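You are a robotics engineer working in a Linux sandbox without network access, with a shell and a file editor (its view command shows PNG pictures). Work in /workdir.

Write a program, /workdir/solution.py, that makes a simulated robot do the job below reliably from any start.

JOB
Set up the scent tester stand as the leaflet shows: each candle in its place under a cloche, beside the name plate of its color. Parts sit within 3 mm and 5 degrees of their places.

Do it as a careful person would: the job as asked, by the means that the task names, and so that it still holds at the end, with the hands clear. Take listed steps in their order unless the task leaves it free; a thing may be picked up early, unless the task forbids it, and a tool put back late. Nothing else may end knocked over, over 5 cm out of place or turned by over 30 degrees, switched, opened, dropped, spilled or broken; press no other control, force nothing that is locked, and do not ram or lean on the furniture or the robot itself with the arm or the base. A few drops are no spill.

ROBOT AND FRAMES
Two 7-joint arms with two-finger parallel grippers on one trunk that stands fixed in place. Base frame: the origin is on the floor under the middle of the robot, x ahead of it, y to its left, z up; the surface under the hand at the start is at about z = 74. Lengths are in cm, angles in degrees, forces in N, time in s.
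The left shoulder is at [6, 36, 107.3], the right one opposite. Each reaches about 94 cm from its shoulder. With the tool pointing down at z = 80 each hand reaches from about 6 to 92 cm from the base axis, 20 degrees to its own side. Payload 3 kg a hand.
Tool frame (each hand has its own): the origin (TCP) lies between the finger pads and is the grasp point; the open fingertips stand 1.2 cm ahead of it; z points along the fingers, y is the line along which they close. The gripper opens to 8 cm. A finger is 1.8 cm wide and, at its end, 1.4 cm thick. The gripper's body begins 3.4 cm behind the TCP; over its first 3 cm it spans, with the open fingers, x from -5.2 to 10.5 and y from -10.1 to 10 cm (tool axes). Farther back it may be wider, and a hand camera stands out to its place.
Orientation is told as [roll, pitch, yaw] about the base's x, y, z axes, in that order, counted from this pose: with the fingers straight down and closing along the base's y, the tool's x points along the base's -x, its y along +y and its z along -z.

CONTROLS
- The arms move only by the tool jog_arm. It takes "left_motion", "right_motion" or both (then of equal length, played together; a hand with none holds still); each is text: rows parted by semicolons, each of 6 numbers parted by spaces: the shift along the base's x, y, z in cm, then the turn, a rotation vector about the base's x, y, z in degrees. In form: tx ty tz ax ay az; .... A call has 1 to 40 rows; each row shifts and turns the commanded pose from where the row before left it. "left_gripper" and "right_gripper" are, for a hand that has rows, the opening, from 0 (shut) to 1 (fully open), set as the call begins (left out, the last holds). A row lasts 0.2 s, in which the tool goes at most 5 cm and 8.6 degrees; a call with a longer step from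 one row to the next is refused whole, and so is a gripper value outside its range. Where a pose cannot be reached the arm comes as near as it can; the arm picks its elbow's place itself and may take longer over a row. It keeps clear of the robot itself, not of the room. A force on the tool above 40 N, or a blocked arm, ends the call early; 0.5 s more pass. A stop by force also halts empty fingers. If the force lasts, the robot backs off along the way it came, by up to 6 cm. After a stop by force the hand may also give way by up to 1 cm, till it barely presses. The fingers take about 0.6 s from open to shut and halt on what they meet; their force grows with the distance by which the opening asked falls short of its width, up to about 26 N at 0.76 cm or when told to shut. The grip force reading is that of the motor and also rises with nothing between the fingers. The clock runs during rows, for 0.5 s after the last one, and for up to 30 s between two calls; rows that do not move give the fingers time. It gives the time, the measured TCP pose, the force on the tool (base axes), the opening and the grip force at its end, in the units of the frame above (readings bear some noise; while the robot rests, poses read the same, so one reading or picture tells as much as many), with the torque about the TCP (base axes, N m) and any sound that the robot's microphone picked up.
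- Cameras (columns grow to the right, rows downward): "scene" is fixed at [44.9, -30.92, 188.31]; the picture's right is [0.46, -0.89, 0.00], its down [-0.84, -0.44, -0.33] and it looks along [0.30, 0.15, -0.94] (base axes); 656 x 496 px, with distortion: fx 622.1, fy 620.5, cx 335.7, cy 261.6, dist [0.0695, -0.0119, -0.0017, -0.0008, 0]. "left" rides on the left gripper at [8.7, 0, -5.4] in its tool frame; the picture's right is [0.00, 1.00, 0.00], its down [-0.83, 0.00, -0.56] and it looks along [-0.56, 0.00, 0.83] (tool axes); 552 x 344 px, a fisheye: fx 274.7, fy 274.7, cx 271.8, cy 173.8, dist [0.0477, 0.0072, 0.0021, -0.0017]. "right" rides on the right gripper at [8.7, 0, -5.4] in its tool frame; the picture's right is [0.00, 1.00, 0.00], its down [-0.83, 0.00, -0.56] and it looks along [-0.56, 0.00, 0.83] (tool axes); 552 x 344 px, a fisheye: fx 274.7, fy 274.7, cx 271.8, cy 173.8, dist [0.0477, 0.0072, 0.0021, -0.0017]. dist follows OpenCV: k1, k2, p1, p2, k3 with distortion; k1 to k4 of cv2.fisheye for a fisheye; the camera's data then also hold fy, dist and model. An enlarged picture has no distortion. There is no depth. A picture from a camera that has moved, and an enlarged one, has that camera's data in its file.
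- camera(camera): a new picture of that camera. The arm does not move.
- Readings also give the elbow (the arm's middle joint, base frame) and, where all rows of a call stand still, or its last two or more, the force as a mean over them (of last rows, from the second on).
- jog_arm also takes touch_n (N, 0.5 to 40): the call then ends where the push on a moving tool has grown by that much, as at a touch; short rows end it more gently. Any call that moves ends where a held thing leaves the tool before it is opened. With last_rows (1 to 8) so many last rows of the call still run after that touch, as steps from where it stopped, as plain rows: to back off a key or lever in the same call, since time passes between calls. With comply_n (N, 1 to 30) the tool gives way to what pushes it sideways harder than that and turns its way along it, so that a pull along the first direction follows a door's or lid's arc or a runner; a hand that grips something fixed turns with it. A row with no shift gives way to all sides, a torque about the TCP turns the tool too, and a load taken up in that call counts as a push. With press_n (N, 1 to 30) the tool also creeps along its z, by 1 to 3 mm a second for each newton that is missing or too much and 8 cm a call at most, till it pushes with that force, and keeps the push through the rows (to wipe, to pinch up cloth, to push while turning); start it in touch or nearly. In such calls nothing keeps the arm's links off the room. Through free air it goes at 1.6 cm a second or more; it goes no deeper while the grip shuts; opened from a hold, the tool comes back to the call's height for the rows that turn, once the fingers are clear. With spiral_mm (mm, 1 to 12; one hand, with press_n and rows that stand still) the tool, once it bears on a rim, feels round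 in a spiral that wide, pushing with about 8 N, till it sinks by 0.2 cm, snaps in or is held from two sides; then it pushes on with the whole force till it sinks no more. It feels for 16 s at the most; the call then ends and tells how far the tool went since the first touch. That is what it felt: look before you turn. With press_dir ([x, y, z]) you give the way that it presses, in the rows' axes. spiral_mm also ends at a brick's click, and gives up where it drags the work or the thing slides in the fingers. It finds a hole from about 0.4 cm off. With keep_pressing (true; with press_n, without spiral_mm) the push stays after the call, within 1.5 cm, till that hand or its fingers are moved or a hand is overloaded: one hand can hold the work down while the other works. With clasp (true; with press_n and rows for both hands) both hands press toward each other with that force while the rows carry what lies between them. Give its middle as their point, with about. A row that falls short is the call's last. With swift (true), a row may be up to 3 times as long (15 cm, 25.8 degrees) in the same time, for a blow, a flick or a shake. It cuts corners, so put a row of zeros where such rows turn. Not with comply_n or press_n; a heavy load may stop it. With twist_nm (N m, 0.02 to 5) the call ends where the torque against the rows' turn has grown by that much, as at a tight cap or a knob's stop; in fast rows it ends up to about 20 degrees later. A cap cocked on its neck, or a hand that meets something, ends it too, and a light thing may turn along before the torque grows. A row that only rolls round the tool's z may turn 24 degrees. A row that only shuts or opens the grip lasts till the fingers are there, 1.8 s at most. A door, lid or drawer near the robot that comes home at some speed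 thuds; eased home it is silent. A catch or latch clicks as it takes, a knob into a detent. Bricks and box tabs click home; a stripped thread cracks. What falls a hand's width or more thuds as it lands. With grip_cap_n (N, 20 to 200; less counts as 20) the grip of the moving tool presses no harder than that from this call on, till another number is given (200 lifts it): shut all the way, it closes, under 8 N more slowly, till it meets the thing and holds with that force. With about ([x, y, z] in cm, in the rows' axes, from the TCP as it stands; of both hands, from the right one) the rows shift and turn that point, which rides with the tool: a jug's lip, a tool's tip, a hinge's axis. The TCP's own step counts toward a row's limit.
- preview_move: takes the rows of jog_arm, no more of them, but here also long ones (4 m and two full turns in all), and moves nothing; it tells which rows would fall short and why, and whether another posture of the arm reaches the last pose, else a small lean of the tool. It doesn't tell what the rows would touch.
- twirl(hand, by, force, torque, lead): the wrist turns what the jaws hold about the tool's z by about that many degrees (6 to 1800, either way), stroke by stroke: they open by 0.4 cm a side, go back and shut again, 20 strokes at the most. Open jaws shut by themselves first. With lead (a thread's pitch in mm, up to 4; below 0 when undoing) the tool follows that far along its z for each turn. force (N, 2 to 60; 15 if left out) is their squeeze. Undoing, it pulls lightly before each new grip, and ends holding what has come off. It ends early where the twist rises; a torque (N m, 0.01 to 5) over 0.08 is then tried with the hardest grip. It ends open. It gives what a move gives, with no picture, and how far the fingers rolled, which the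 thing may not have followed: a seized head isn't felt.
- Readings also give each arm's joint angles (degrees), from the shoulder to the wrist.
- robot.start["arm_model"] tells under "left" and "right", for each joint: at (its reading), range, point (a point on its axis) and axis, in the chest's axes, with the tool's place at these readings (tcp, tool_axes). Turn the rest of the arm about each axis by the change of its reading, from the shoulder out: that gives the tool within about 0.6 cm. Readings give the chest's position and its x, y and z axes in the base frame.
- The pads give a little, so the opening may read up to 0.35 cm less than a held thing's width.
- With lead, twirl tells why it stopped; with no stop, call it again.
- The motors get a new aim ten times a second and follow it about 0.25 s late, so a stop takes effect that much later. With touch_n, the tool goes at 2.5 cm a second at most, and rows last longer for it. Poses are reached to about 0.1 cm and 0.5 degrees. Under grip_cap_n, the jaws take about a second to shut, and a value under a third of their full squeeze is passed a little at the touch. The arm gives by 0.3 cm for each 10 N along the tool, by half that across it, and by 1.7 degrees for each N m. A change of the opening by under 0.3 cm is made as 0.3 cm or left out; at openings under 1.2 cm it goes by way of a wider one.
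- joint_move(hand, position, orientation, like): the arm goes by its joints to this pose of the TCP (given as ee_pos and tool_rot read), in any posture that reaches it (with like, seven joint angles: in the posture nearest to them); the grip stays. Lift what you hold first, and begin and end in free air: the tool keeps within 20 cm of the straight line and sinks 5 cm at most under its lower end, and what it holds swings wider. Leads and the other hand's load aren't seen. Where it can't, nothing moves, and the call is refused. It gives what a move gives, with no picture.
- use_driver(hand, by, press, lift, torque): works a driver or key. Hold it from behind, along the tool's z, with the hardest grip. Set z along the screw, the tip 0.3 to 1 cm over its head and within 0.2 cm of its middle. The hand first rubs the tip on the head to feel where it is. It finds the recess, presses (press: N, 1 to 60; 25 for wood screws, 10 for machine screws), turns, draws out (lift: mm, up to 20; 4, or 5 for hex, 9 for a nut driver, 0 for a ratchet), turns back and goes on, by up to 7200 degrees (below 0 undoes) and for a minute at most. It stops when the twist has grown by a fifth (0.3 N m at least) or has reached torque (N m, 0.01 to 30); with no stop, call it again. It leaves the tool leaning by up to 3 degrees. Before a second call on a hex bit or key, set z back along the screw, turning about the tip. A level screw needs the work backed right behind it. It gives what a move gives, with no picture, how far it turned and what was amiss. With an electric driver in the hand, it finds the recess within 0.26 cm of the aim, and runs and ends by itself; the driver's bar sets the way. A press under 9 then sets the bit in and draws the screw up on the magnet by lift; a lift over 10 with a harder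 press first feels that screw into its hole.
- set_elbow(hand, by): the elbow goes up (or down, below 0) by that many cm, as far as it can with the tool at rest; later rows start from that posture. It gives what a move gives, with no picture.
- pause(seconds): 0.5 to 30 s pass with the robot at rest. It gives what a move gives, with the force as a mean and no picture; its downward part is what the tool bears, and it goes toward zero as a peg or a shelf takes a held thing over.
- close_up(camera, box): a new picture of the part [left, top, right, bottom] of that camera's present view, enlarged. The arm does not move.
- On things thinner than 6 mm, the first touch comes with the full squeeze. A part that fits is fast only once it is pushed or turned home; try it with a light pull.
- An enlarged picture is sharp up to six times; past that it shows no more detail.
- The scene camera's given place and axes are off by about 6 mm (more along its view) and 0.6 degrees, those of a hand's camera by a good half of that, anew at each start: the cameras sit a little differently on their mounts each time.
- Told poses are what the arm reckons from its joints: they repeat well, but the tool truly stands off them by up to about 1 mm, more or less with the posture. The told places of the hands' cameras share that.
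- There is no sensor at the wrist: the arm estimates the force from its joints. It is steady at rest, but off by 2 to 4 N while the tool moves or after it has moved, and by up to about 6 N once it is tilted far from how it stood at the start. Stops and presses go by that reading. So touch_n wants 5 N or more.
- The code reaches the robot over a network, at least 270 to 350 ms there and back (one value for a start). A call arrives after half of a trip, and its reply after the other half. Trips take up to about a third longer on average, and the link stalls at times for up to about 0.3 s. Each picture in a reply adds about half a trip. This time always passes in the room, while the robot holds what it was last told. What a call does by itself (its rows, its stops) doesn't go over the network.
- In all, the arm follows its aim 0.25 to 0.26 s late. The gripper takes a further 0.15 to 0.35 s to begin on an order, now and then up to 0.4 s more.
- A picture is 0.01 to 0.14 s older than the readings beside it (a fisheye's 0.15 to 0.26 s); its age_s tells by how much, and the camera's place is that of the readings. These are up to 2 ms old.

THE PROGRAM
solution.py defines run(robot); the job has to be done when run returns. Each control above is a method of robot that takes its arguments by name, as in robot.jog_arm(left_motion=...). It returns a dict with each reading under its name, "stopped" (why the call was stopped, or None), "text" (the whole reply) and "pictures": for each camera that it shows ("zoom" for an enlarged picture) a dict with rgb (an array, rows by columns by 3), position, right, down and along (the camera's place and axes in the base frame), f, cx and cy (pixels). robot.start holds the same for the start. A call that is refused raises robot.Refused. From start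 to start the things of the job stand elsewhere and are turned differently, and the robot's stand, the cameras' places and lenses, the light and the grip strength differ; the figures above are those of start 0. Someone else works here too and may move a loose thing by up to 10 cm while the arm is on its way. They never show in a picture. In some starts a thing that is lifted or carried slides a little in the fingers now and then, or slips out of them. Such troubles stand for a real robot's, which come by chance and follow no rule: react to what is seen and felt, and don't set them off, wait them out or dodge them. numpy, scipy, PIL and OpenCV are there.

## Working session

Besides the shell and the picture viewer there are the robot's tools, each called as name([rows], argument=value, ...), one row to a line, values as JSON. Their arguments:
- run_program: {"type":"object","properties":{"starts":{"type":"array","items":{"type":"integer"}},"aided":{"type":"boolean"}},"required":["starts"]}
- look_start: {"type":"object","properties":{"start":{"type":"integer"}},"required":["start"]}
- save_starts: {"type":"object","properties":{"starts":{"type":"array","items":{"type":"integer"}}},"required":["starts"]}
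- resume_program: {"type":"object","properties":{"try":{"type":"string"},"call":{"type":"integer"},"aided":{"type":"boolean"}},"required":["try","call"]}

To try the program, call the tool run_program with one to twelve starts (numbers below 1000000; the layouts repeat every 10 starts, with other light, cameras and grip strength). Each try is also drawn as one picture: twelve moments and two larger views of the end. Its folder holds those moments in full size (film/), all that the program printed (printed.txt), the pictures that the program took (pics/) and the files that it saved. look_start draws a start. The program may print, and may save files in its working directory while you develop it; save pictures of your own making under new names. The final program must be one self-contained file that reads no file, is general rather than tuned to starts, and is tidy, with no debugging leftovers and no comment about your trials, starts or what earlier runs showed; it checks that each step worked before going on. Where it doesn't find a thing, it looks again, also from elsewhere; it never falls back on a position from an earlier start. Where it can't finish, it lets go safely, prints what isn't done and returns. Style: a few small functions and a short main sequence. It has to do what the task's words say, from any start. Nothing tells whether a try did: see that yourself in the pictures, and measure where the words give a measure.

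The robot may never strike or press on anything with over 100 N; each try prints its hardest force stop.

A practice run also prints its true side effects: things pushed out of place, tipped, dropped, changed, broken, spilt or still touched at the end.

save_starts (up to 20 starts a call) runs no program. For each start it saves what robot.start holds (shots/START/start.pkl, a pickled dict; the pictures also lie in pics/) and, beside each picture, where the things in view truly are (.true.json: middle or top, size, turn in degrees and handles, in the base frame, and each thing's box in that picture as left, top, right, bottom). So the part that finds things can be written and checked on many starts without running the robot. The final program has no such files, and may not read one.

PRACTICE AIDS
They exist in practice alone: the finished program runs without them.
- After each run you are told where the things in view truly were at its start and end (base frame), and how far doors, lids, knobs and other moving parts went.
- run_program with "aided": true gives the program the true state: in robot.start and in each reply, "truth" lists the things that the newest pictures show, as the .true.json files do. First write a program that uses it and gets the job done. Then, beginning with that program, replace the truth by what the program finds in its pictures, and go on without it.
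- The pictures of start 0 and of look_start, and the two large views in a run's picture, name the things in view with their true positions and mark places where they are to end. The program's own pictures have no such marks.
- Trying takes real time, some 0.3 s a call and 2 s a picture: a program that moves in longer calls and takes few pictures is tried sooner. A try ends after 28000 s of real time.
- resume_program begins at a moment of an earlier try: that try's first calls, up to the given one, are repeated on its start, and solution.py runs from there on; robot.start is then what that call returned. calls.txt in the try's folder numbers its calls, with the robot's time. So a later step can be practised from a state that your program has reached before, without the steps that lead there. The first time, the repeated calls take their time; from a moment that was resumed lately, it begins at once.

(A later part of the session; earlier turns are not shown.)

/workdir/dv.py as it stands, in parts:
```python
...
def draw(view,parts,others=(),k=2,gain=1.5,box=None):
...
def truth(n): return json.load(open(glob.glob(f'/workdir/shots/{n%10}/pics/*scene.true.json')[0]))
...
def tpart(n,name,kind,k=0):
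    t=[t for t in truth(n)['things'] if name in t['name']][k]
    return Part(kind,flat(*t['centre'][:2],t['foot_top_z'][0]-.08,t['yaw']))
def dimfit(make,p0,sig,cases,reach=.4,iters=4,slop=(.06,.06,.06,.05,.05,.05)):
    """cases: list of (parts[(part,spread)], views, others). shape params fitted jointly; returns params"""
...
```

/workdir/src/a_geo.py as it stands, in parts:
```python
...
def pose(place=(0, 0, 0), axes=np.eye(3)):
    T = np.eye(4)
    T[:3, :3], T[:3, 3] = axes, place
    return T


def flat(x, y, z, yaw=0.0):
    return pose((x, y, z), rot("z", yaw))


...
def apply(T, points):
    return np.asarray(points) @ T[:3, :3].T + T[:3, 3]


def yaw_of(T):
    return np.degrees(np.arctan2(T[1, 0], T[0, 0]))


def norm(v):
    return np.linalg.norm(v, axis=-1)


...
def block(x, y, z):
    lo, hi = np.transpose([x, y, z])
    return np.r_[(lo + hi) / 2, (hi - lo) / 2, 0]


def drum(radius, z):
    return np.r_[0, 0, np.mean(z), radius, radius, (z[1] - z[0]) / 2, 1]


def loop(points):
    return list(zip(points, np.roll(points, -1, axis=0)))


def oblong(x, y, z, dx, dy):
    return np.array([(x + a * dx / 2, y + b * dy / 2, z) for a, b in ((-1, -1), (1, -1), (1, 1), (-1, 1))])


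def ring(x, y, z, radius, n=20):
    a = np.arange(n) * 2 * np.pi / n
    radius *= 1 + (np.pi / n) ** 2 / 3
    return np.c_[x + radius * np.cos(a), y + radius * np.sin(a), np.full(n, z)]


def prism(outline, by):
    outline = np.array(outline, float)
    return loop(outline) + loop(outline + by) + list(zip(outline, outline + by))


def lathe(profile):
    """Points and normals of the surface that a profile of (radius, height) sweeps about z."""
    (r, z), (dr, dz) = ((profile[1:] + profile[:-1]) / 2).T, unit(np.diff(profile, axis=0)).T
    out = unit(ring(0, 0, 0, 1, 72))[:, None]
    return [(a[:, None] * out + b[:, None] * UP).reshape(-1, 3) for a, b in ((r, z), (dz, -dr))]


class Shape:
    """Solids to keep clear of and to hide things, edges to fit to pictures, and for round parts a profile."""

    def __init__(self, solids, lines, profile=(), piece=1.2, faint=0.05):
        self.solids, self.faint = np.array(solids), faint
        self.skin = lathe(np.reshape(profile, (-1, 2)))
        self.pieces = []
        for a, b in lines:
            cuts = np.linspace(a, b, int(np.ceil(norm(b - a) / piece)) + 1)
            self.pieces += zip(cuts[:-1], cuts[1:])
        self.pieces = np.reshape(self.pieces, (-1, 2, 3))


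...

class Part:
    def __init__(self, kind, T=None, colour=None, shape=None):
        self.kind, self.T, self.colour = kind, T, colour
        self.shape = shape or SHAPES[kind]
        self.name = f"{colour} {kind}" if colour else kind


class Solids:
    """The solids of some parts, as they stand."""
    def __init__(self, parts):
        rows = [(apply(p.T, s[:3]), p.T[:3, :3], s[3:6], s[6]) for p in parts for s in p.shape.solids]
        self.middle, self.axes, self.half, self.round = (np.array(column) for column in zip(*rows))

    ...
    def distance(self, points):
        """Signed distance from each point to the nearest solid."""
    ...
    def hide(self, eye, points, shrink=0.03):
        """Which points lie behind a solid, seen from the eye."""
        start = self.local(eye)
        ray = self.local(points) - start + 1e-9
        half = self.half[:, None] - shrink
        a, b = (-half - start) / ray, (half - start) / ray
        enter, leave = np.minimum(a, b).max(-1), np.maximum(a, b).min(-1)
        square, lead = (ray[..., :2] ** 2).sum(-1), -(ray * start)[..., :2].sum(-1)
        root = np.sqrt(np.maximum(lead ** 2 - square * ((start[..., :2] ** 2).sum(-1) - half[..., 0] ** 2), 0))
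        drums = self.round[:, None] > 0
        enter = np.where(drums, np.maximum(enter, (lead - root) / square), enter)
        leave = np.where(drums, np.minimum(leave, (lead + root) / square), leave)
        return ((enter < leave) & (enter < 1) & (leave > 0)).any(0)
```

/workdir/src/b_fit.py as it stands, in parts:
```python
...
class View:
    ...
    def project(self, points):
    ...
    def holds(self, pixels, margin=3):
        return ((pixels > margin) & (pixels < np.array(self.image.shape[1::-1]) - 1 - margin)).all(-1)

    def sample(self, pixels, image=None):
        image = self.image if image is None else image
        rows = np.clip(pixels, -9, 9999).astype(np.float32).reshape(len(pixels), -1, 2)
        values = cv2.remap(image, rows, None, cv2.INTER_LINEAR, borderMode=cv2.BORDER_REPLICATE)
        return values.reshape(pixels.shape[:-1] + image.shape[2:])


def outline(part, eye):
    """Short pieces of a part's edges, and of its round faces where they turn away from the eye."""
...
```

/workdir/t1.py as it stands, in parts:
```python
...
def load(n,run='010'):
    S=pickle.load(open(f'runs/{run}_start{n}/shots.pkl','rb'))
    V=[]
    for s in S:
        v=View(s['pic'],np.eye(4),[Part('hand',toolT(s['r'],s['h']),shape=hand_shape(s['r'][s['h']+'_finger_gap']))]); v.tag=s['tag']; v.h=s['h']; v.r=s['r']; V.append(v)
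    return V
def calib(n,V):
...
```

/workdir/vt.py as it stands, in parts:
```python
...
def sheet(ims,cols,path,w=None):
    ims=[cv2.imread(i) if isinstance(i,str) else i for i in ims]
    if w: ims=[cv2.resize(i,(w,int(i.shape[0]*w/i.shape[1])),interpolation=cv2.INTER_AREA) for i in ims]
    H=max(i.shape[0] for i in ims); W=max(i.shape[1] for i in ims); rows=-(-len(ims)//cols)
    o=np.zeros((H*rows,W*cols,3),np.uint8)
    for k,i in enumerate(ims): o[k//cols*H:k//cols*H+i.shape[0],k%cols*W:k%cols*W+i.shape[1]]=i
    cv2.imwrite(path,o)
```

View /workdir/tmp/a.png

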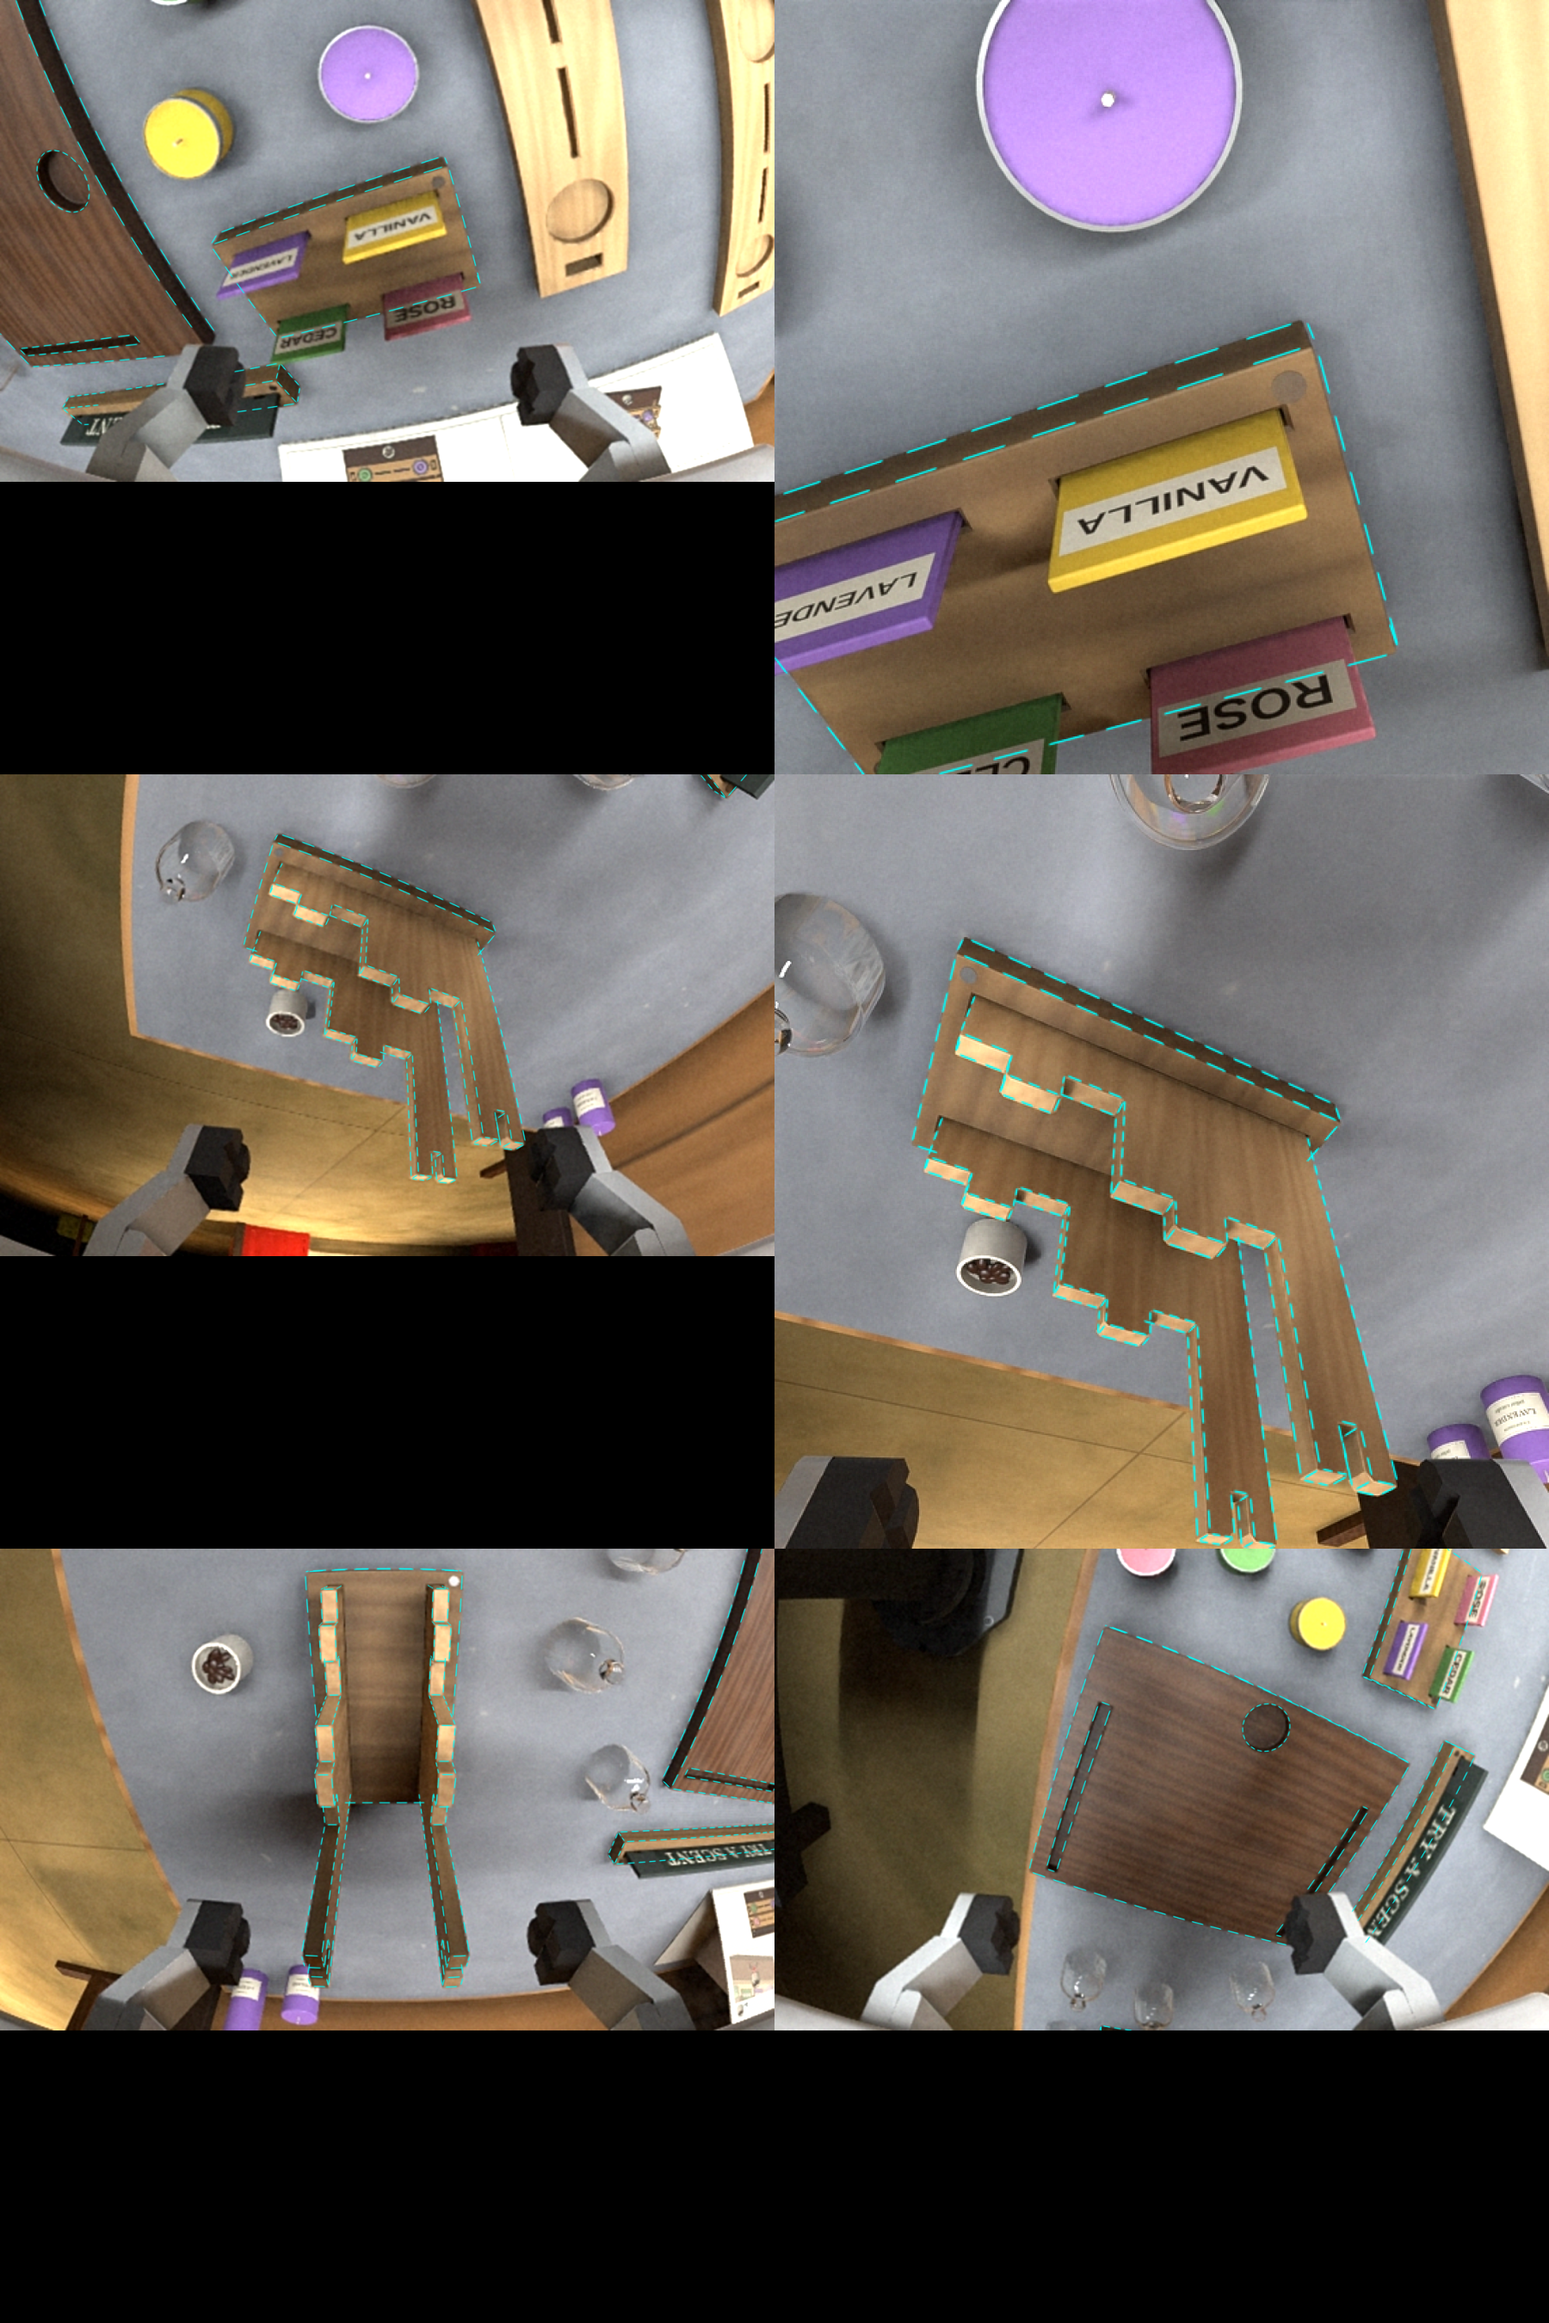

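```bash
cd /workdir; cat > t3.py <<'EOF'
from t1 import *
def arc(r,z,dr,dz,a0,a1,n):
    a=np.radians(np.linspace(a0,a1,n)); return np.c_[r+dr*np.cos(a),z+dz*np.sin(a)]
def cloche(p):
    R,h1,h2,kr,kz=p
    prof=np.r_[np.linspace((R,0),(R,h1),10)[:-1],arc(0,h1,R,h2-h1,0,80,24),arc(0,kz,kr,kr,-55,90,30)]
    return Shape([drum(.01,(0,.01))],loop(ring(0,0,0,R,24)),prof,faint=.03)
def cup(p):
    R,h,r=p
    return Shape([drum(R,(0,h))],loop(ring(0,0,h,R))+loop(ring(0,0,0,R))+loop(ring(0,0,h,r)),np.linspace((R,0),(R,h),8))
def candle(p):
    R,h,r=p
    return Shape([drum(R,(0,h))],loop(ring(0,0,h,R))+loop(ring(0,0,0,R))+loop(ring(0,0,h,r)),np.linspace((R,0),(R,h),8))
cc=[];cu=[];ca=[];ims=[]
for n in (12,14,18):
    V=load(n); base=calib(n,V)
    p=tpart(n,'cloche','cloche'); cc.append(([(p,(.2,.2,.05,.1,.1,.5))],[v for v in V if v.tag[:6]=='cloche'],[]))
    p=tpart(n,'green tester','candle'); ca.append(([(p,(.2,.2,.05,.1,.1,.5))],[v for v in V if v.h=='left'],[]))
    if n==12: V12=V
    if n==18:
        v=[v for v in V if v.tag=='side'][-1]
        g=np.stack(np.meshgrid(np.arange(60,90,.1),np.arange(-80,-60,.1),[77]),-1).reshape(-1,3)
        c=g[norm(v.project(g)-[155,85]).argmin()]; print(c)
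        p=Part('cup',flat(*c[:2],73.92)); cu.append(([(p,(.5,.5,.05,.1,.1,.5))],[v for v in V if v.tag[:4]=='side']+[V[1]],[]))
dimfit(cloche,[2.45,3.3,4.9,.75,5.75],.2,cc,iters=6)
dimfit(cup,[1.8,3,1.55],.3,cu,reach=1,iters=6)
dimfit(candle,[1.9,1.9,1.8],.2,ca)
ims=[draw(v,[c[0][0][0]],k=1,gain=2) for c in cc for v in c[1] if v.tag[-1]=='z']+[draw(v,[c[0][0][0]],k=1) for c in ca[:2] for v in c[1] if v.tag=='candlez']+[draw(v,[c[0][0][0]],k=4,box=[140,250,280,390]) for c in cu for v in c[1] if v.tag=='sidez']
vt.sheet(ims,3,'tmp/a.png',552)
EOF
python t3.py | tail -18
```

```text
   right [-0.141  0.21   0.186  0.019 -0.055 -0.274]
[ 72.1 -68.8  77. ]
[2.405 2.952 4.836 0.761 5.829] 0.69
[2.41  2.928 4.835 0.769 5.824] 0.7
[2.412 2.935 4.818 0.768 5.82 ] 0.7
[2.412 2.925 4.836 0.769 5.824] 0.7
[2.411 2.941 4.836 0.768 5.83 ] 0.7
[2.411 2.943 4.835 0.769 5.825] 0.7
[1.832 2.863 1.508] 0.55
[1.843 2.854 1.525] 0.57
[1.839 2.865 1.53 ] 0.57
[1.823 2.95  1.534] 0.53
[1.821 2.953 1.534] 0.54
[1.821 2.95  1.533] 0.55
[1.884 2.058 1.897] 0.56
[1.881 2.066 1.887] 0.6
[1.882 2.062 1.884] 0.61
[1.882 2.071 1.88 ] 0.62
```

View /workdir/tmp/a.png

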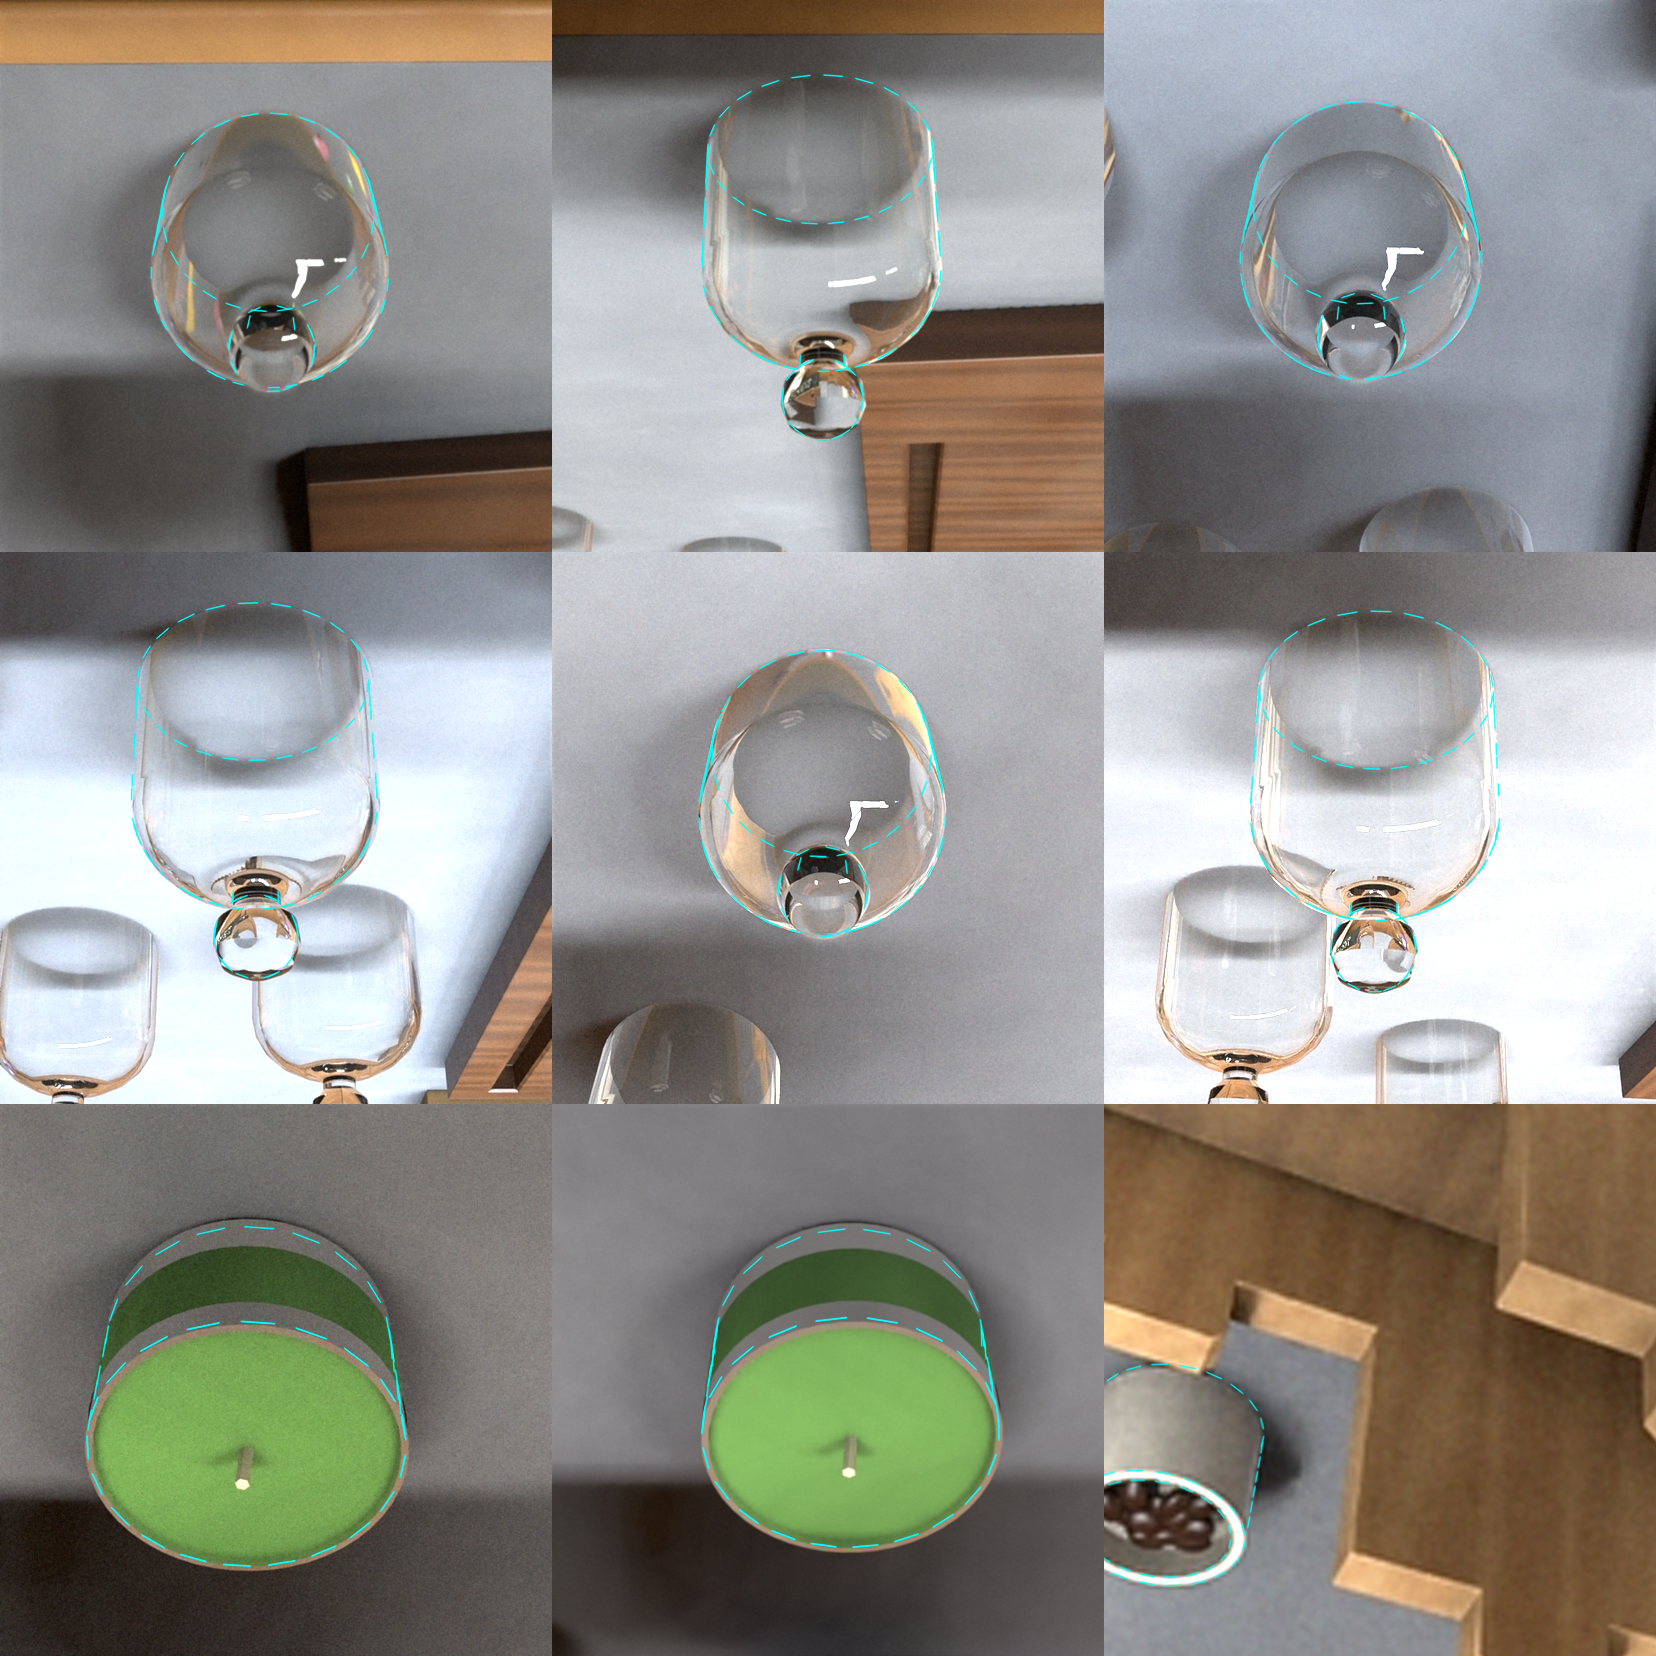

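```bash
cd /workdir; python - <<'EOF'
s=open('src/a_geo.py').read()
a=s.index('class Shape:'); b=s.index('class Part:')
s=s[:a]+'''def arc(z, radius, rise, first, last):
    a = np.radians(np.linspace(first, last, 28))
    return np.c_[radius * np.cos(a), z + rise * np.sin(a)]


class Shape:
    """Solids, which hide things and are kept clear of, and edges and round faces, which are fitted to pictures."""

    def __init__(self, solids, lines=(), profile=(), piece=1.2, faint=0.05):
        self.solids, self.faint = np.array(solids), faint
        self.skin = lathe(np.reshape(profile, (-1, 2)))
        self.pieces = []
        for a, b in lines:
            cuts = np.linspace(a, b, int(np.ceil(norm(b - a) / piece)) + 1)
            self.pieces += zip(cuts[:-1], cuts[1:])
        self.pieces = np.reshape(self.pieces, (-1, 2, 3))


def slab(dx, dy, dz, marks=(), piece=1.2):
    lines = prism(oblong(0, 0, 0, dx, dy), (0, 0, dz)) + [line for mark in marks for line in loop(mark)]
    return Shape([block((-dx / 2, dx / 2), (-dy / 2, dy / 2), (0, dz))], lines, piece=piece)


def pot(radius, height, rings):
    lines = [line for r, z in [(radius, 0), (radius, height), *rings] for line in loop(ring(0, 0, z, r))]
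    return Shape([drum(radius, (0, height))], lines, np.linspace((radius, 0), (radius, height), 8))


GROOVE = np.array([12.0, 2.2, 0.6])  # where the right side's foot stands in the base
WELL = np.array([0.0, -8.6, 1.0])  # where the cup stands in the base
STEPS = ((0, -5.0, 4.0), (0, 1.72, 8.8))  # where the tiers lie on a side
NOTCH = (0, 6.6, 14.7)  # where the header's foot is on a side
SLOT = np.array([2.8, 0, 0.4])  # where the right plate stands in a tier
DISH = np.array([8.3, 0, 0.8])  # where the right candle stands in a tier

SIDE_OUTLINE = [(-8, 0), (-8, 4), (-6.07, 4), (-6.07, 5.4), (-3.95, 5.4), (-3.95, 4), (-1.44, 4), (-1.44, 8.8),
                (0.67, 8.8), (0.67, 10.2), (2.78, 10.2), (2.78, 8.8), (5.1, 8.8), (5.1, 18), (6.2, 18),
                (6.2, 16.3), (7, 16.3), (7, 18), (8, 18), (8, 0)]
SHAPES = {
    "base": slab(28, 22.4, 1.6, [oblong(x, GROOVE[1], 1.6, 1, 16.1) for x in (-12, 12)]
                 + [ring(0, WELL[1], 1.6, 1.9)], piece=2.0),
    "side": Shape([block((-0.45, 0.45), y, (0, z)) for y, z in (
        ((-8, 8), 4), ((-6.07, -3.95), 5.4), ((-1.44, 8), 8.8), ((0.67, 2.78), 10.2), ((5.1, 8), 16.3),
        ((5.1, 6.2), 18), ((7, 8), 18))], prism([(-0.45, y, z) for y, z in SIDE_OUTLINE], (0.9, 0, 0))),
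    "tier": slab(27, 5.8, 1.2, [mark for s in (-1, 1) for mark in (
        oblong(12 * s, 0, 1.2, 1, 2.3), oblong(SLOT[0] * s, 0, 1.2, 4.5, 0.44), ring(DISH[0] * s, 0, 1.2, 2, 16))]),
    "header": slab(27, 0.6, 4.6),
    "plate": slab(4.4, 0.3, 4, piece=0.7),
    "candle": pot(1.9, 2, [(1.82, 2), (1.9, 0.5), (1.9, 1.5)]),
    "cup": pot(1.8, 3, [(1.53, 3)]),
    "cloche": Shape([drum(2.45, (0, 3.8)), drum(2, (3.8, 4.4)), drum(1.3, (4.4, 4.85)), drum(0.77, (4.85, 6.55))],
                    loop(ring(0, 0, 0, 2.43, 24)),
                    np.r_[np.linspace((2.43, 0), (2.43, 2.7), 9), arc(2.95, 2.43, 1.9, 0, 80),
                          arc(5.8, 0.77, 0.77, -55, 90)], faint=0.03),
    "side rack": slab(10, 18, 1.4),
    "plate rack": slab(12.6, 7.6, 1.2),
    "header rack": slab(28.4, 3.2, 1.6),
}


'''+s[b:]
s=s.replace('''        rows = [(apply(p.T, s[:3]), p.T[:3, :3], s[3:6], s[6]) for p in parts for s in p.shape.solids]
        self.middle, self.axes, self.half, self.round = (np.array(column) for column in zip(*rows))''','''        rows = [(apply(p.T, s[:3]), p.T[:3, :3], s[3:6], s[6], p.kind != "cloche")
                for p in parts for s in p.shape.solids]
        self.middle, self.axes, self.half, self.round, self.opaque = (np.array(column) for column in zip(*rows))''')
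s=s.replace("return ((enter < leave) & (enter < 1) & (leave > 0)).any(0)","return ((enter < leave) & (enter < 1) & (leave > 0))[self.opaque].any(0)")
open('src/a_geo.py','w').write(s)
EOF
cat > t4.py <<'EOF'
from t1 import *
def candle(p): return pot(1.9,p[0],[(p[1],p[2]),(1.9,p[3]),(1.9,p[4])])
ca=[]
st={}
for n in (12,14,18):
    V=load(n); base=calib(n,V); y0=tpart(n,'header','header').T[1,3]
    p=tpart(n,'green tester','candle'); ca.append(([(p,(.2,.2,.02,.1,.1,.5))],[v for v in V if v.h=='left'],[]))
    P={'base':(base,[(x,y,1.6) for x in(-8,0,8) for y in(-4,0,6)]),'tier':(tpart(n,'tier','tier'),[(x,y,1.2) for x in(-4,0,4) for y in(-1.5,1.5)]),
       'header':(tpart(n,'header','header'),[(x,-.3,z) for x in(-12,-11,11,12) for z in(2.5,3.5)]),
       'side':(tpart(n,'side','side'),[(0,y,z) for y in(0,3,6) for z in(4,6,7)]),
       'rack':(Part('side rack',flat(75.4,y0-38.5,74,-90)),[(x,y,1.4) for x in(-1,0,1) for y in(-7,-3,3)])}
    for c in('purple','green','yellow','pink'):
        P[c]=(tpart(n,c+' tester','candle'),[(x,y,2) for x in(-.8,.8) for y in(-.8,.8)])
        if c!='pink': P[c+'P']=(tpart(n,c+' name','plate'),[(x,-.15,3.7) for x in(-1.5,0,1.5)])
    P['pinkP']=(Part('plate',flat(84.5,y0+26.1,74.6,-90)),[(x,-.15,3.7) for x in(-1.5,0,1.5)])
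    for v in V:
        if v.tag not in 'sc': continue
        g=np.stack(np.meshgrid(np.arange(56,95,1.),np.arange(-70,45,1.),[74]),-1).reshape(-1,3); px=v.project(g); px=px[v.holds(px)]
        c=v.sample(px)+4; l=np.log(c); grey=np.abs(l[:,0]-l[:,2])<.25; tb=np.median(l[grey],0)
        st.setdefault('table',[]).append(np.r_[tb[0]-tb[1],tb[2]-tb[1],tb[1]])
        for k,(p,pts) in P.items():
            W=apply(p.T,pts); px=v.project(W); ok=v.holds(px)&~Solids(v.screens).hide(v.T[:3,3],W)
            if ok.all():
                l=np.median(np.log(v.sample(px)+4),0)-tb; st.setdefault(k,[]).append([l[0]-l[1],l[2]-l[1],l[1]])
for k,a in st.items(): a=np.array(a); print(f'{k:8}',len(a),np.median(a,0),np.percentile(a,10,0),np.percentile(a,90,0))
dimfit(candle,[2,1.82,2,.5,1.5],.1,ca)
EOF
python t4.py | tail -27
```

```text
12 [75.5, -9.4, 74.8] -85.0 [ 75.484  -9.379  73.933  -0.109  -0.028 -85.415] 0.5262484353471236 0.245574951171875
   left [ 0.17  -0.169  0.727  0.034  0.164 -0.226]
   right [-0.347  0.176 -0.849  0.006  0.197  0.176]
14 [74.7, -14.0, 74.8] -90.0 [ 74.577 -14.063  73.838  -0.099  -0.014 -90.056] 0.5545102431100093 0.19903802871704102
   left [-0.478 -0.151  0.111 -0.173 -0.096  0.184]
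   right [ 0.065  0.227 -0.175  0.133 -0.06   0.214]
18 [70.2, -17.6, 74.8] 174.0 [ 70.294 -17.622  73.84    0.064  -0.083 173.746] 0.5634986232928506 0.21431231498718262
   left [ 0.121 -0.005 -0.163 -0.055  0.055  0.163]
   right [-0.094  0.203  0.152  0.038 -0.135 -0.27 ]
table    42 [-0.006  0.019  4.619] [-0.047 -0.016  4.436] [0.037 0.068 4.734]
base     37 [ 0.309 -0.267 -0.627] [ 0.228 -0.315 -0.74 ] [ 0.341 -0.151 -0.42 ]
tier     25 [ 0.205 -0.346  0.45 ] [ 0.196 -0.374  0.228] [ 0.216 -0.316  0.559]
header   29 [-0.067 -0.095 -0.928] [-0.078 -0.119 -1.109] [-0.054 -0.076 -0.8  ]
purple   28 [0.294 0.446 0.033] [ 0.253  0.407 -0.207] [0.314 0.466 0.16 ]
purpleP  36 [ 0.229  0.274 -0.139] [ 0.162  0.152 -0.283] [0.284 0.414 0.046]
green    29 [-0.313 -0.54   0.353] [-0.336 -0.596  0.238] [-0.288 -0.494  0.424]
greenP   33 [-0.183 -0.416  0.071] [-0.285 -0.542 -0.033] [-0.114 -0.303  0.166]
yellow   34 [ 0.181 -0.977  0.552] [ 0.158 -1.038  0.407] [ 0.195 -0.889  0.687]
yellowP  29 [ 0.162 -0.671  0.335] [ 0.114 -0.814  0.216] [ 0.176 -0.491  0.481]
pink     26 [0.439 0.058 0.251] [0.399 0.047 0.124] [0.467 0.068 0.354]
pinkP    30 [0.394 0.005 0.053] [ 0.326 -0.033 -0.066] [0.469 0.042 0.208]
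side     6 [ 0.265 -0.389 -0.323] [ 0.249 -0.62  -0.803] [ 0.42  -0.354 -0.147]
rack     9 [ 0.268 -0.399 -0.442] [ 0.247 -0.419 -0.631] [ 0.279 -0.35  -0.342]
[2.084 1.903 2.085 0.096 1.199] 0.52
[2.075 1.898 2.076 0.056 0.679] 0.56
[2.075 1.894 2.073 0.046 0.62 ] 0.57
[2.071 1.894 2.071 0.039 0.609] 0.58
```

```bash
cd /workdir; cat > src/c_search.py <<'EOF'


# ---------------------------------------------------------------- searching the table

CELL = 0.4
GRID = np.stack(np.meshgrid(np.arange(53, 98, CELL), np.arange(-85, 65, CELL), [0.0], indexing="ij"), -1)[:, :, 0]
TINTS = {  # log of red to green, of blue to green and of green, each against the table's grey
    "base": (0.3, -0.25, -0.6), "tier": (0.2, -0.35, 0.42), "side": (0.28, -0.42, -0.35), "header": (-0.07, -0.1, -0.95),
    "purple": (0.28, 0.42, -0.1), "green": (-0.3, -0.54, 0.15), "yellow": (0.18, -0.95, 0.4), "pink": (0.43, 0.04, 0.1)}
FOOT = {"side": 0.5, "header": 0.6, "plate": 0.6}  # how high these stand in their racks
LEVELS = {"base": [1.5], "tier": [1.1], "candle": [1.9], "side": [3, 7, 12, 16], "header": [2, 4], "plate": [0.8, 3.7]}


def in_sight(view, points):
    pixels = view.project(points)
    return pixels, view.holds(pixels) & ~Solids(view.screens).hide(view.T[:3, 3], points).reshape(points.shape[:-1])


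def likeness(view, tint, table):
    """For each pixel, how near its colour is to a tint."""
    logs = np.log(view.image + 4)
    pixels, shown = in_sight(view, GRID[::3, ::3] + table * UP)
    samples = view.sample(pixels, logs)[shown]
    grey = samples[np.argsort(np.abs(samples[:, 0] - samples[:, 2]))[:len(samples) // 2]]
    miss = (logs - np.median(grey, 0)) @ [[1, 0, 0], [-1, -1, 1], [0, 1, 0]] - tint
    return np.exp(-0.5 * norm(miss / [0.1, 0.07 + 0.2 * abs(tint[1]), 0.4]) ** 2).astype(np.float32)


def colour_scores(part, views, table, yaws):
    """For each yaw and place, how well the part's colour fills its body and stays out of its surroundings."""
    images = [likeness(view, TINTS[part.colour or part.kind], table) for view in views]
    steps = np.arange(-45, 46) * CELL
    patch = np.stack(np.meshgrid(steps, steps, [0.0], indexing="ij"), -1)[:, :, 0]
    scores = np.zeros((len(yaws), *GRID.shape[:2]))
    for level in LEVELS[part.kind]:
        sights = [in_sight(view, GRID + (table + FOOT.get(part.kind, 0) + level) * UP) for view in views]
        votes = sum(view.sample(pixels, image) * shown for view, image, (pixels, shown) in zip(views, images, sights))
        votes = votes / (sum(shown for _, shown in sights) + 0.3)
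        for score, yaw in zip(scores, yaws):
            upright = Solids([Part(part.kind, flat(0, 0, -level, yaw))])
            upright.half[:, 2] += 3 * (len(LEVELS[part.kind]) == 1)
            away = upright.distance(patch).reshape(patch.shape[:2])
            inside, around = away < 0.2, (away > 0.5) & (away < 1.7)
            score += cv2.filter2D(votes, -1, inside / inside.sum() - around / around.sum(), borderType=0)
    return scores / len(LEVELS[part.kind])


def edge_scores(part, views, table):
    """For each place, how well the pictures' edges run along the outline of a round part that stands there."""
    scores, counts = np.zeros((2, *GRID.shape[:2]))
    for view in views:
        dy, dx = np.gradient(np.log(view.image + 15), axis=(0, 1))
        xx, xy, yy = (cv2.GaussianBlur(a.sum(-1), (0, 0), 0.8) for a in (dx * dx, dx * dy, dy * dy))
        grain = np.dstack([yy - xx, -2 * xy]) / (xx + yy + part.shape.faint ** 2)[..., None]
        shown = in_sight(view, GRID + (table + 3) * UP)[1]
        for i, j in product(*(range(0, size, 20) for size in scores.shape)):
            tile = np.s_[i:i + 20, j:j + 20]
            if shown[tile].any():
                middle = GRID[tile].mean((0, 1))
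                pieces = outline(Part(part.kind, pose(middle + table * UP)), view.T[:3, 3])
                run = np.diff(view.project(pieces), axis=1)[:, 0]
                angle, weight = 2 * np.arctan2(run[:, 1], run[:, 0]), shown[tile] * norm(run).sum()
                found = view.sample(view.project(GRID[tile][:, :, None] - middle + pieces.mean(1)), grain)
                scores[tile] += weight * (found * np.c_[np.cos(angle), np.sin(angle)]).sum(-1).mean(-1)
                counts[tile] += weight
    return (scores / (counts + 30))[None]


def search(part, views, table, others=(), near=None):
    """Poses that the part may have, likeliest first, with their scores; only clear of others and near a point."""
    yaws = {"base": range(-180, 180, 4), "tier": range(-90, 90, 3), "side": range(-180, 180, 10),
            "header": range(-150, -29, 5), "plate": range(-150, -29, 15)}.get(part.kind, [-90])
    scores = colour_scores(part, views, table, yaws) if part.kind in LEVELS else edge_scores(part, views, table)
    best, yaw = scores.max(0), np.take(yaws, scores.argmax(0))
    if near is not None:
        best[norm((GRID - near)[..., :2]) > 14] = -1
    if others:
        best[Solids(others).distance(GRID + (table + 1) * UP).reshape(best.shape) < 1.5] = -1
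    while best.max() > 0:
        spot = np.unravel_index(best.argmax(), best.shape)
        yield flat(*GRID[spot][:2], table + FOOT.get(part.kind, 0), yaw[spot]), best[spot]
        best[norm(GRID - GRID[spot]) < 3] = -1
EOF
cat > t5.py <<'EOF'
from t1 import *
from itertools import islice
for n in (12,14,18):
    V=load(n); base=calib(n,V); W=[v for v in V if v.tag in 'sc']
    T=truth(n)['things']
    for kind,col,k in [('base',None,2),('tier',None,3),('side',None,3),('header',None,2),('cloche',None,6),('cup',None,3)]+[(k,c,2) for k in('candle','plate') for c in('purple','green','yellow','pink')]:
        t0=time.time(); r=list(islice(search(Part(kind,colour=col),W,73.9),k))
        tt=[t for t in T if (kind if kind!='tier' else 'tester tier') in t['name'] and (not col or col in t['name'])]
        print(kind,col or '',f'{time.time()-t0:.1f}s',' | '.join(f"{P[0,3]:.1f},{P[1,3]:.1f},{yaw_of(P):.0f} s={s:.2f} e={min([norm(P[:2,3]-t['centre'][:2]) for t in tt] or [-1]):.1f}" for P,s in r))
EOF
python t5.py
```

```text
12 [75.5, -9.4, 74.8] -85.0 [ 75.484  -9.379  73.933  -0.109  -0.028 -85.415] 0.5262484353471236 0.42583584785461426
   left [ 0.17  -0.169  0.727  0.034  0.164 -0.226]
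   right [-0.347  0.176 -0.849  0.006  0.197  0.176]
base  1.2s 75.4,-9.4,-84 s=0.60 e=0.1 | 75.8,-12.6,-84 s=0.46 e=3.2
tier  1.4s 76.6,25.8,3 s=0.74 e=0.4 | 75.4,41.0,30 s=0.65 e=0.1 | 79.8,25.8,0 s=0.61 e=3.3
side  3.7s 53.4,-62.6,-180 s=0.33 e=25.0 | 53.4,-56.6,-180 s=0.31 e=22.8 | 75.4,-50.6,-90 s=0.29 e=0.1
header  1.5s 91.0,-9.0,-90 s=0.30 e=0.1 | 91.0,-12.2,-90 s=0.23 e=3.2
cloche  4.5s 59.0,-25.0,-90 s=0.41 e=0.2 | 86.6,-29.0,-90 s=0.36 e=0.1 | 61.8,-37.4,-90 s=0.36 e=0.1 | 82.2,-37.0,-90 s=0.33 e=9.2 | 56.6,8.2,-90 s=0.31 e=33.5 | 66.6,-10.6,-90 s=0.31 e=16.5
cup  4.1s 56.6,7.8,-90 s=0.54 e=-1.0 | 91.4,-36.6,-90 s=0.53 e=-1.0 | 71.8,9.4,-90 s=0.49 e=-1.0
candle purple 0.8s 73.4,15.8,-90 s=0.58 e=0.4 | 80.6,10.6,-90 s=0.11 e=8.7
candle green 0.8s 62.6,15.4,-90 s=0.53 e=0.5 | 85.4,10.6,-90 s=0.09 e=23.1
candle yellow 0.8s 72.2,9.8,-90 s=0.57 e=0.4 | 80.6,17.4,-90 s=0.13 e=11.7
candle pink 0.8s 56.6,8.2,-90 s=0.53 e=0.4 | 85.8,17.4,-90 s=0.10 e=30.8
plate purple 1.4s 79.4,10.6,-90 s=0.43 e=0.1 | 73.0,15.4,-90 s=0.23 e=8.0
plate green 1.4s 84.6,10.6,-90 s=0.32 e=0.1 | 62.2,14.6,-75 s=0.26 e=22.7
plate yellow 1.4s 79.4,17.4,-90 s=0.43 e=0.3 | 71.4,9.4,-90 s=0.28 e=11.0
plate pink 1.3s 84.6,17.0,-90 s=0.35 e=-1.0 | 56.2,7.8,-45 s=0.26 e=-1.0
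14 [74.7, -14.0, 74.8] -90.0 [ 74.577 -14.063  73.838  -0.099  -0.014 -90.056] 0.5545102431100093 0.2243666648864746
   left [-0.478 -0.151  0.111 -0.173 -0.096  0.184]
   right [ 0.065  0.227 -0.175  0.133 -0.06   0.214]
base  1.1s 74.6,-14.2,-88 s=0.61 e=0.2 | 74.6,-11.0,-92 s=0.48 e=3.0
tier  1.0s 76.2,22.2,3 s=0.75 e=0.1 | 71.0,33.0,-3 s=0.68 e=0.2 | 79.4,22.6,3 s=0.61 e=3.1
side  3.5s 53.4,-65.4,-180 s=0.32 e=24.0 | 53.4,-68.6,0 s=0.31 e=25.5 | 53.4,-57.8,-180 s=0.31 e=22.1
header  1.5s 90.6,-14.2,-90 s=0.32 e=0.4 | 90.6,-11.0,-90 s=0.25 e=3.0
cloche  4.6s 62.2,-43.4,-90 s=0.41 e=0.4 | 64.2,-35.4,-90 s=0.40 e=0.2 | 74.2,-33.4,-90 s=0.39 e=0.1 | 75.4,-41.0,-90 s=0.33 e=7.8 | 65.8,-14.6,-90 s=0.31 e=20.5 | 61.0,4.2,-90 s=0.28 e=39.8
cup  4.0s 58.6,-27.4,-90 s=0.55 e=-1.0 | 69.0,4.2,-90 s=0.52 e=-1.0 | 65.8,-14.2,-90 s=0.44 e=-1.0
candle purple 0.9s 71.8,13.4,-90 s=0.57 e=0.3 | 80.2,5.4,-90 s=0.10 e=11.3
candle green 0.7s 62.6,12.6,-90 s=0.53 e=0.3 | 85.0,5.4,-90 s=0.09 e=23.5
candle yellow 0.8s 69.4,4.6,-90 s=0.56 e=0.0 | 80.2,12.2,-90 s=0.15 e=13.2
candle pink 0.7s 60.6,4.6,-90 s=0.58 e=0.3 | 85.4,12.2,-90 s=0.11 e=25.7
plate purple 1.3s 79.4,5.8,-90 s=0.44 e=0.3 | 71.4,13.0,-90 s=0.22 e=10.9
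plate green 1.4s 84.6,5.4,-90 s=0.37 e=0.1 | 62.2,12.6,-105 s=0.24 e=23.4
plate yellow 1.4s 79.4,12.2,-90 s=0.45 e=0.1 | 69.0,4.6,-90 s=0.28 e=12.7
plate pink 1.4s 84.6,12.2,-90 s=0.44 e=-1.0 | 60.6,4.6,-45 s=0.29 e=-1.0
18 [70.2, -17.6, 74.8] 174.0 [ 70.294 -17.622  73.84    0.064  -0.083 173.746] 0.5634986232928506 0.2296750545501709
   left [ 0.121 -0.005 -0.163 -0.055  0.055  0.163]
   right [-0.094  0.203  0.152  0.038 -0.135 -0.27 ]
base  1.1s 70.2,-17.4,-8 s=0.56 e=0.2 | 67.0,-17.4,-4 s=0.43 e=3.2
tier  1.0s 75.0,16.2,0 s=0.77 e=0.3 | 83.4,29.8,9 s=0.73 e=0.1 | 71.8,16.2,0 s=0.66 e=2.9
side  3.5s 53.4,-71.0,0 s=0.31 e=24.3 | 53.4,-58.2,-180 s=0.29 e=22.1 | 75.0,-60.6,-90 s=0.28 e=0.4
header  1.5s 91.0,-19.4,-90 s=0.33 e=0.4 | 91.0,-16.2,-90 s=0.26 e=2.8
cloche  4.3s 61.4,-55.8,-90 s=0.49 e=0.0 | 62.2,-39.8,-90 s=0.43 e=0.1 | 71.4,-43.4,-90 s=0.42 e=9.7 | 81.8,-37.4,-90 s=0.37 e=0.4 | 73.0,-0.2,-90 s=0.30 e=38.0 | 59.4,1.0,-90 s=0.30 e=41.0
cup  4.0s 72.2,-0.2,-90 s=0.51 e=-1.0 | 59.0,1.0,-90 s=0.48 e=-1.0 | 65.4,3.0,-90 s=0.46 e=-1.0
candle purple 0.7s 73.4,8.6,-90 s=0.58 e=0.5 | 80.2,0.6,-90 s=0.12 e=10.5
candle green 0.7s 65.8,3.4,-90 s=0.52 e=0.4 | 85.4,0.6,-90 s=0.13 e=20.1
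candle yellow 0.8s 72.6,-0.2,-90 s=0.56 e=0.3 | 80.2,7.4,-90 s=0.15 e=11.0
candle pink 0.8s 59.0,1.4,-90 s=0.57 e=0.4 | 85.8,7.0,-90 s=0.12 e=27.5
plate purple 1.4s 79.4,0.6,-90 s=0.48 e=0.1 | 72.6,8.2,-90 s=0.22 e=10.2
plate green 1.3s 84.6,0.6,-90 s=0.33 e=0.1 | 65.4,3.0,-75 s=0.25 e=19.3
plate yellow 1.3s 79.4,7.0,-90 s=0.51 e=0.1 | 71.8,-0.6,-90 s=0.25 e=10.7
plate pink 1.3s 84.6,7.0,-90 s=0.41 e=-1.0 | 59.0,1.0,-45 s=0.29 e=-1.0
```

```bash
cd /workdir; ls . src; wc -l src/*
cat > t6.py <<'EOF'
from t1 import *
def candle(p): return pot(1.9,p[0],[(p[1],p[2]),(1.9,p[3]),(1.9,p[4])])
ca=[]
for n in (12,14,18):
    V=load(n); base=calib(n,V)
    p=tpart(n,'green tester','candle'); ca.append(([(p,(.2,.2,.02,.1,.1,.5))],[v for v in V if v.tag=='candlez'],[]))
dimfit(candle,[2,1.82,2,.5,1.5],.05,ca,reach=.3)
vt.sheet([draw(c[1][0],[c[0][0][0]],k=1) for c in ca],3,'tmp/a.png')
EOF
python t6.py | tail -4
```

```text
.:
dv.py
exp.py
mo.py
pics
runs
shots
solution.py
src
start0
t1.py
t2.py
t3.py
t4.py
t5.py
tmp
vt.py

src:
a_geo.py
b_fit.py
c_search.py
  204 src/a_geo.py
  117 src/b_fit.py
   82 src/c_search.py
  403 total
[2.063 1.941 2.085 0.251 1.533] 0.73
[2.073 1.959 2.099 0.136 1.583] 0.76
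[2.056 1.969 2.097 0.075 1.682] 0.77
[2.034 1.975 2.088 0.036 1.846] 0.82
```

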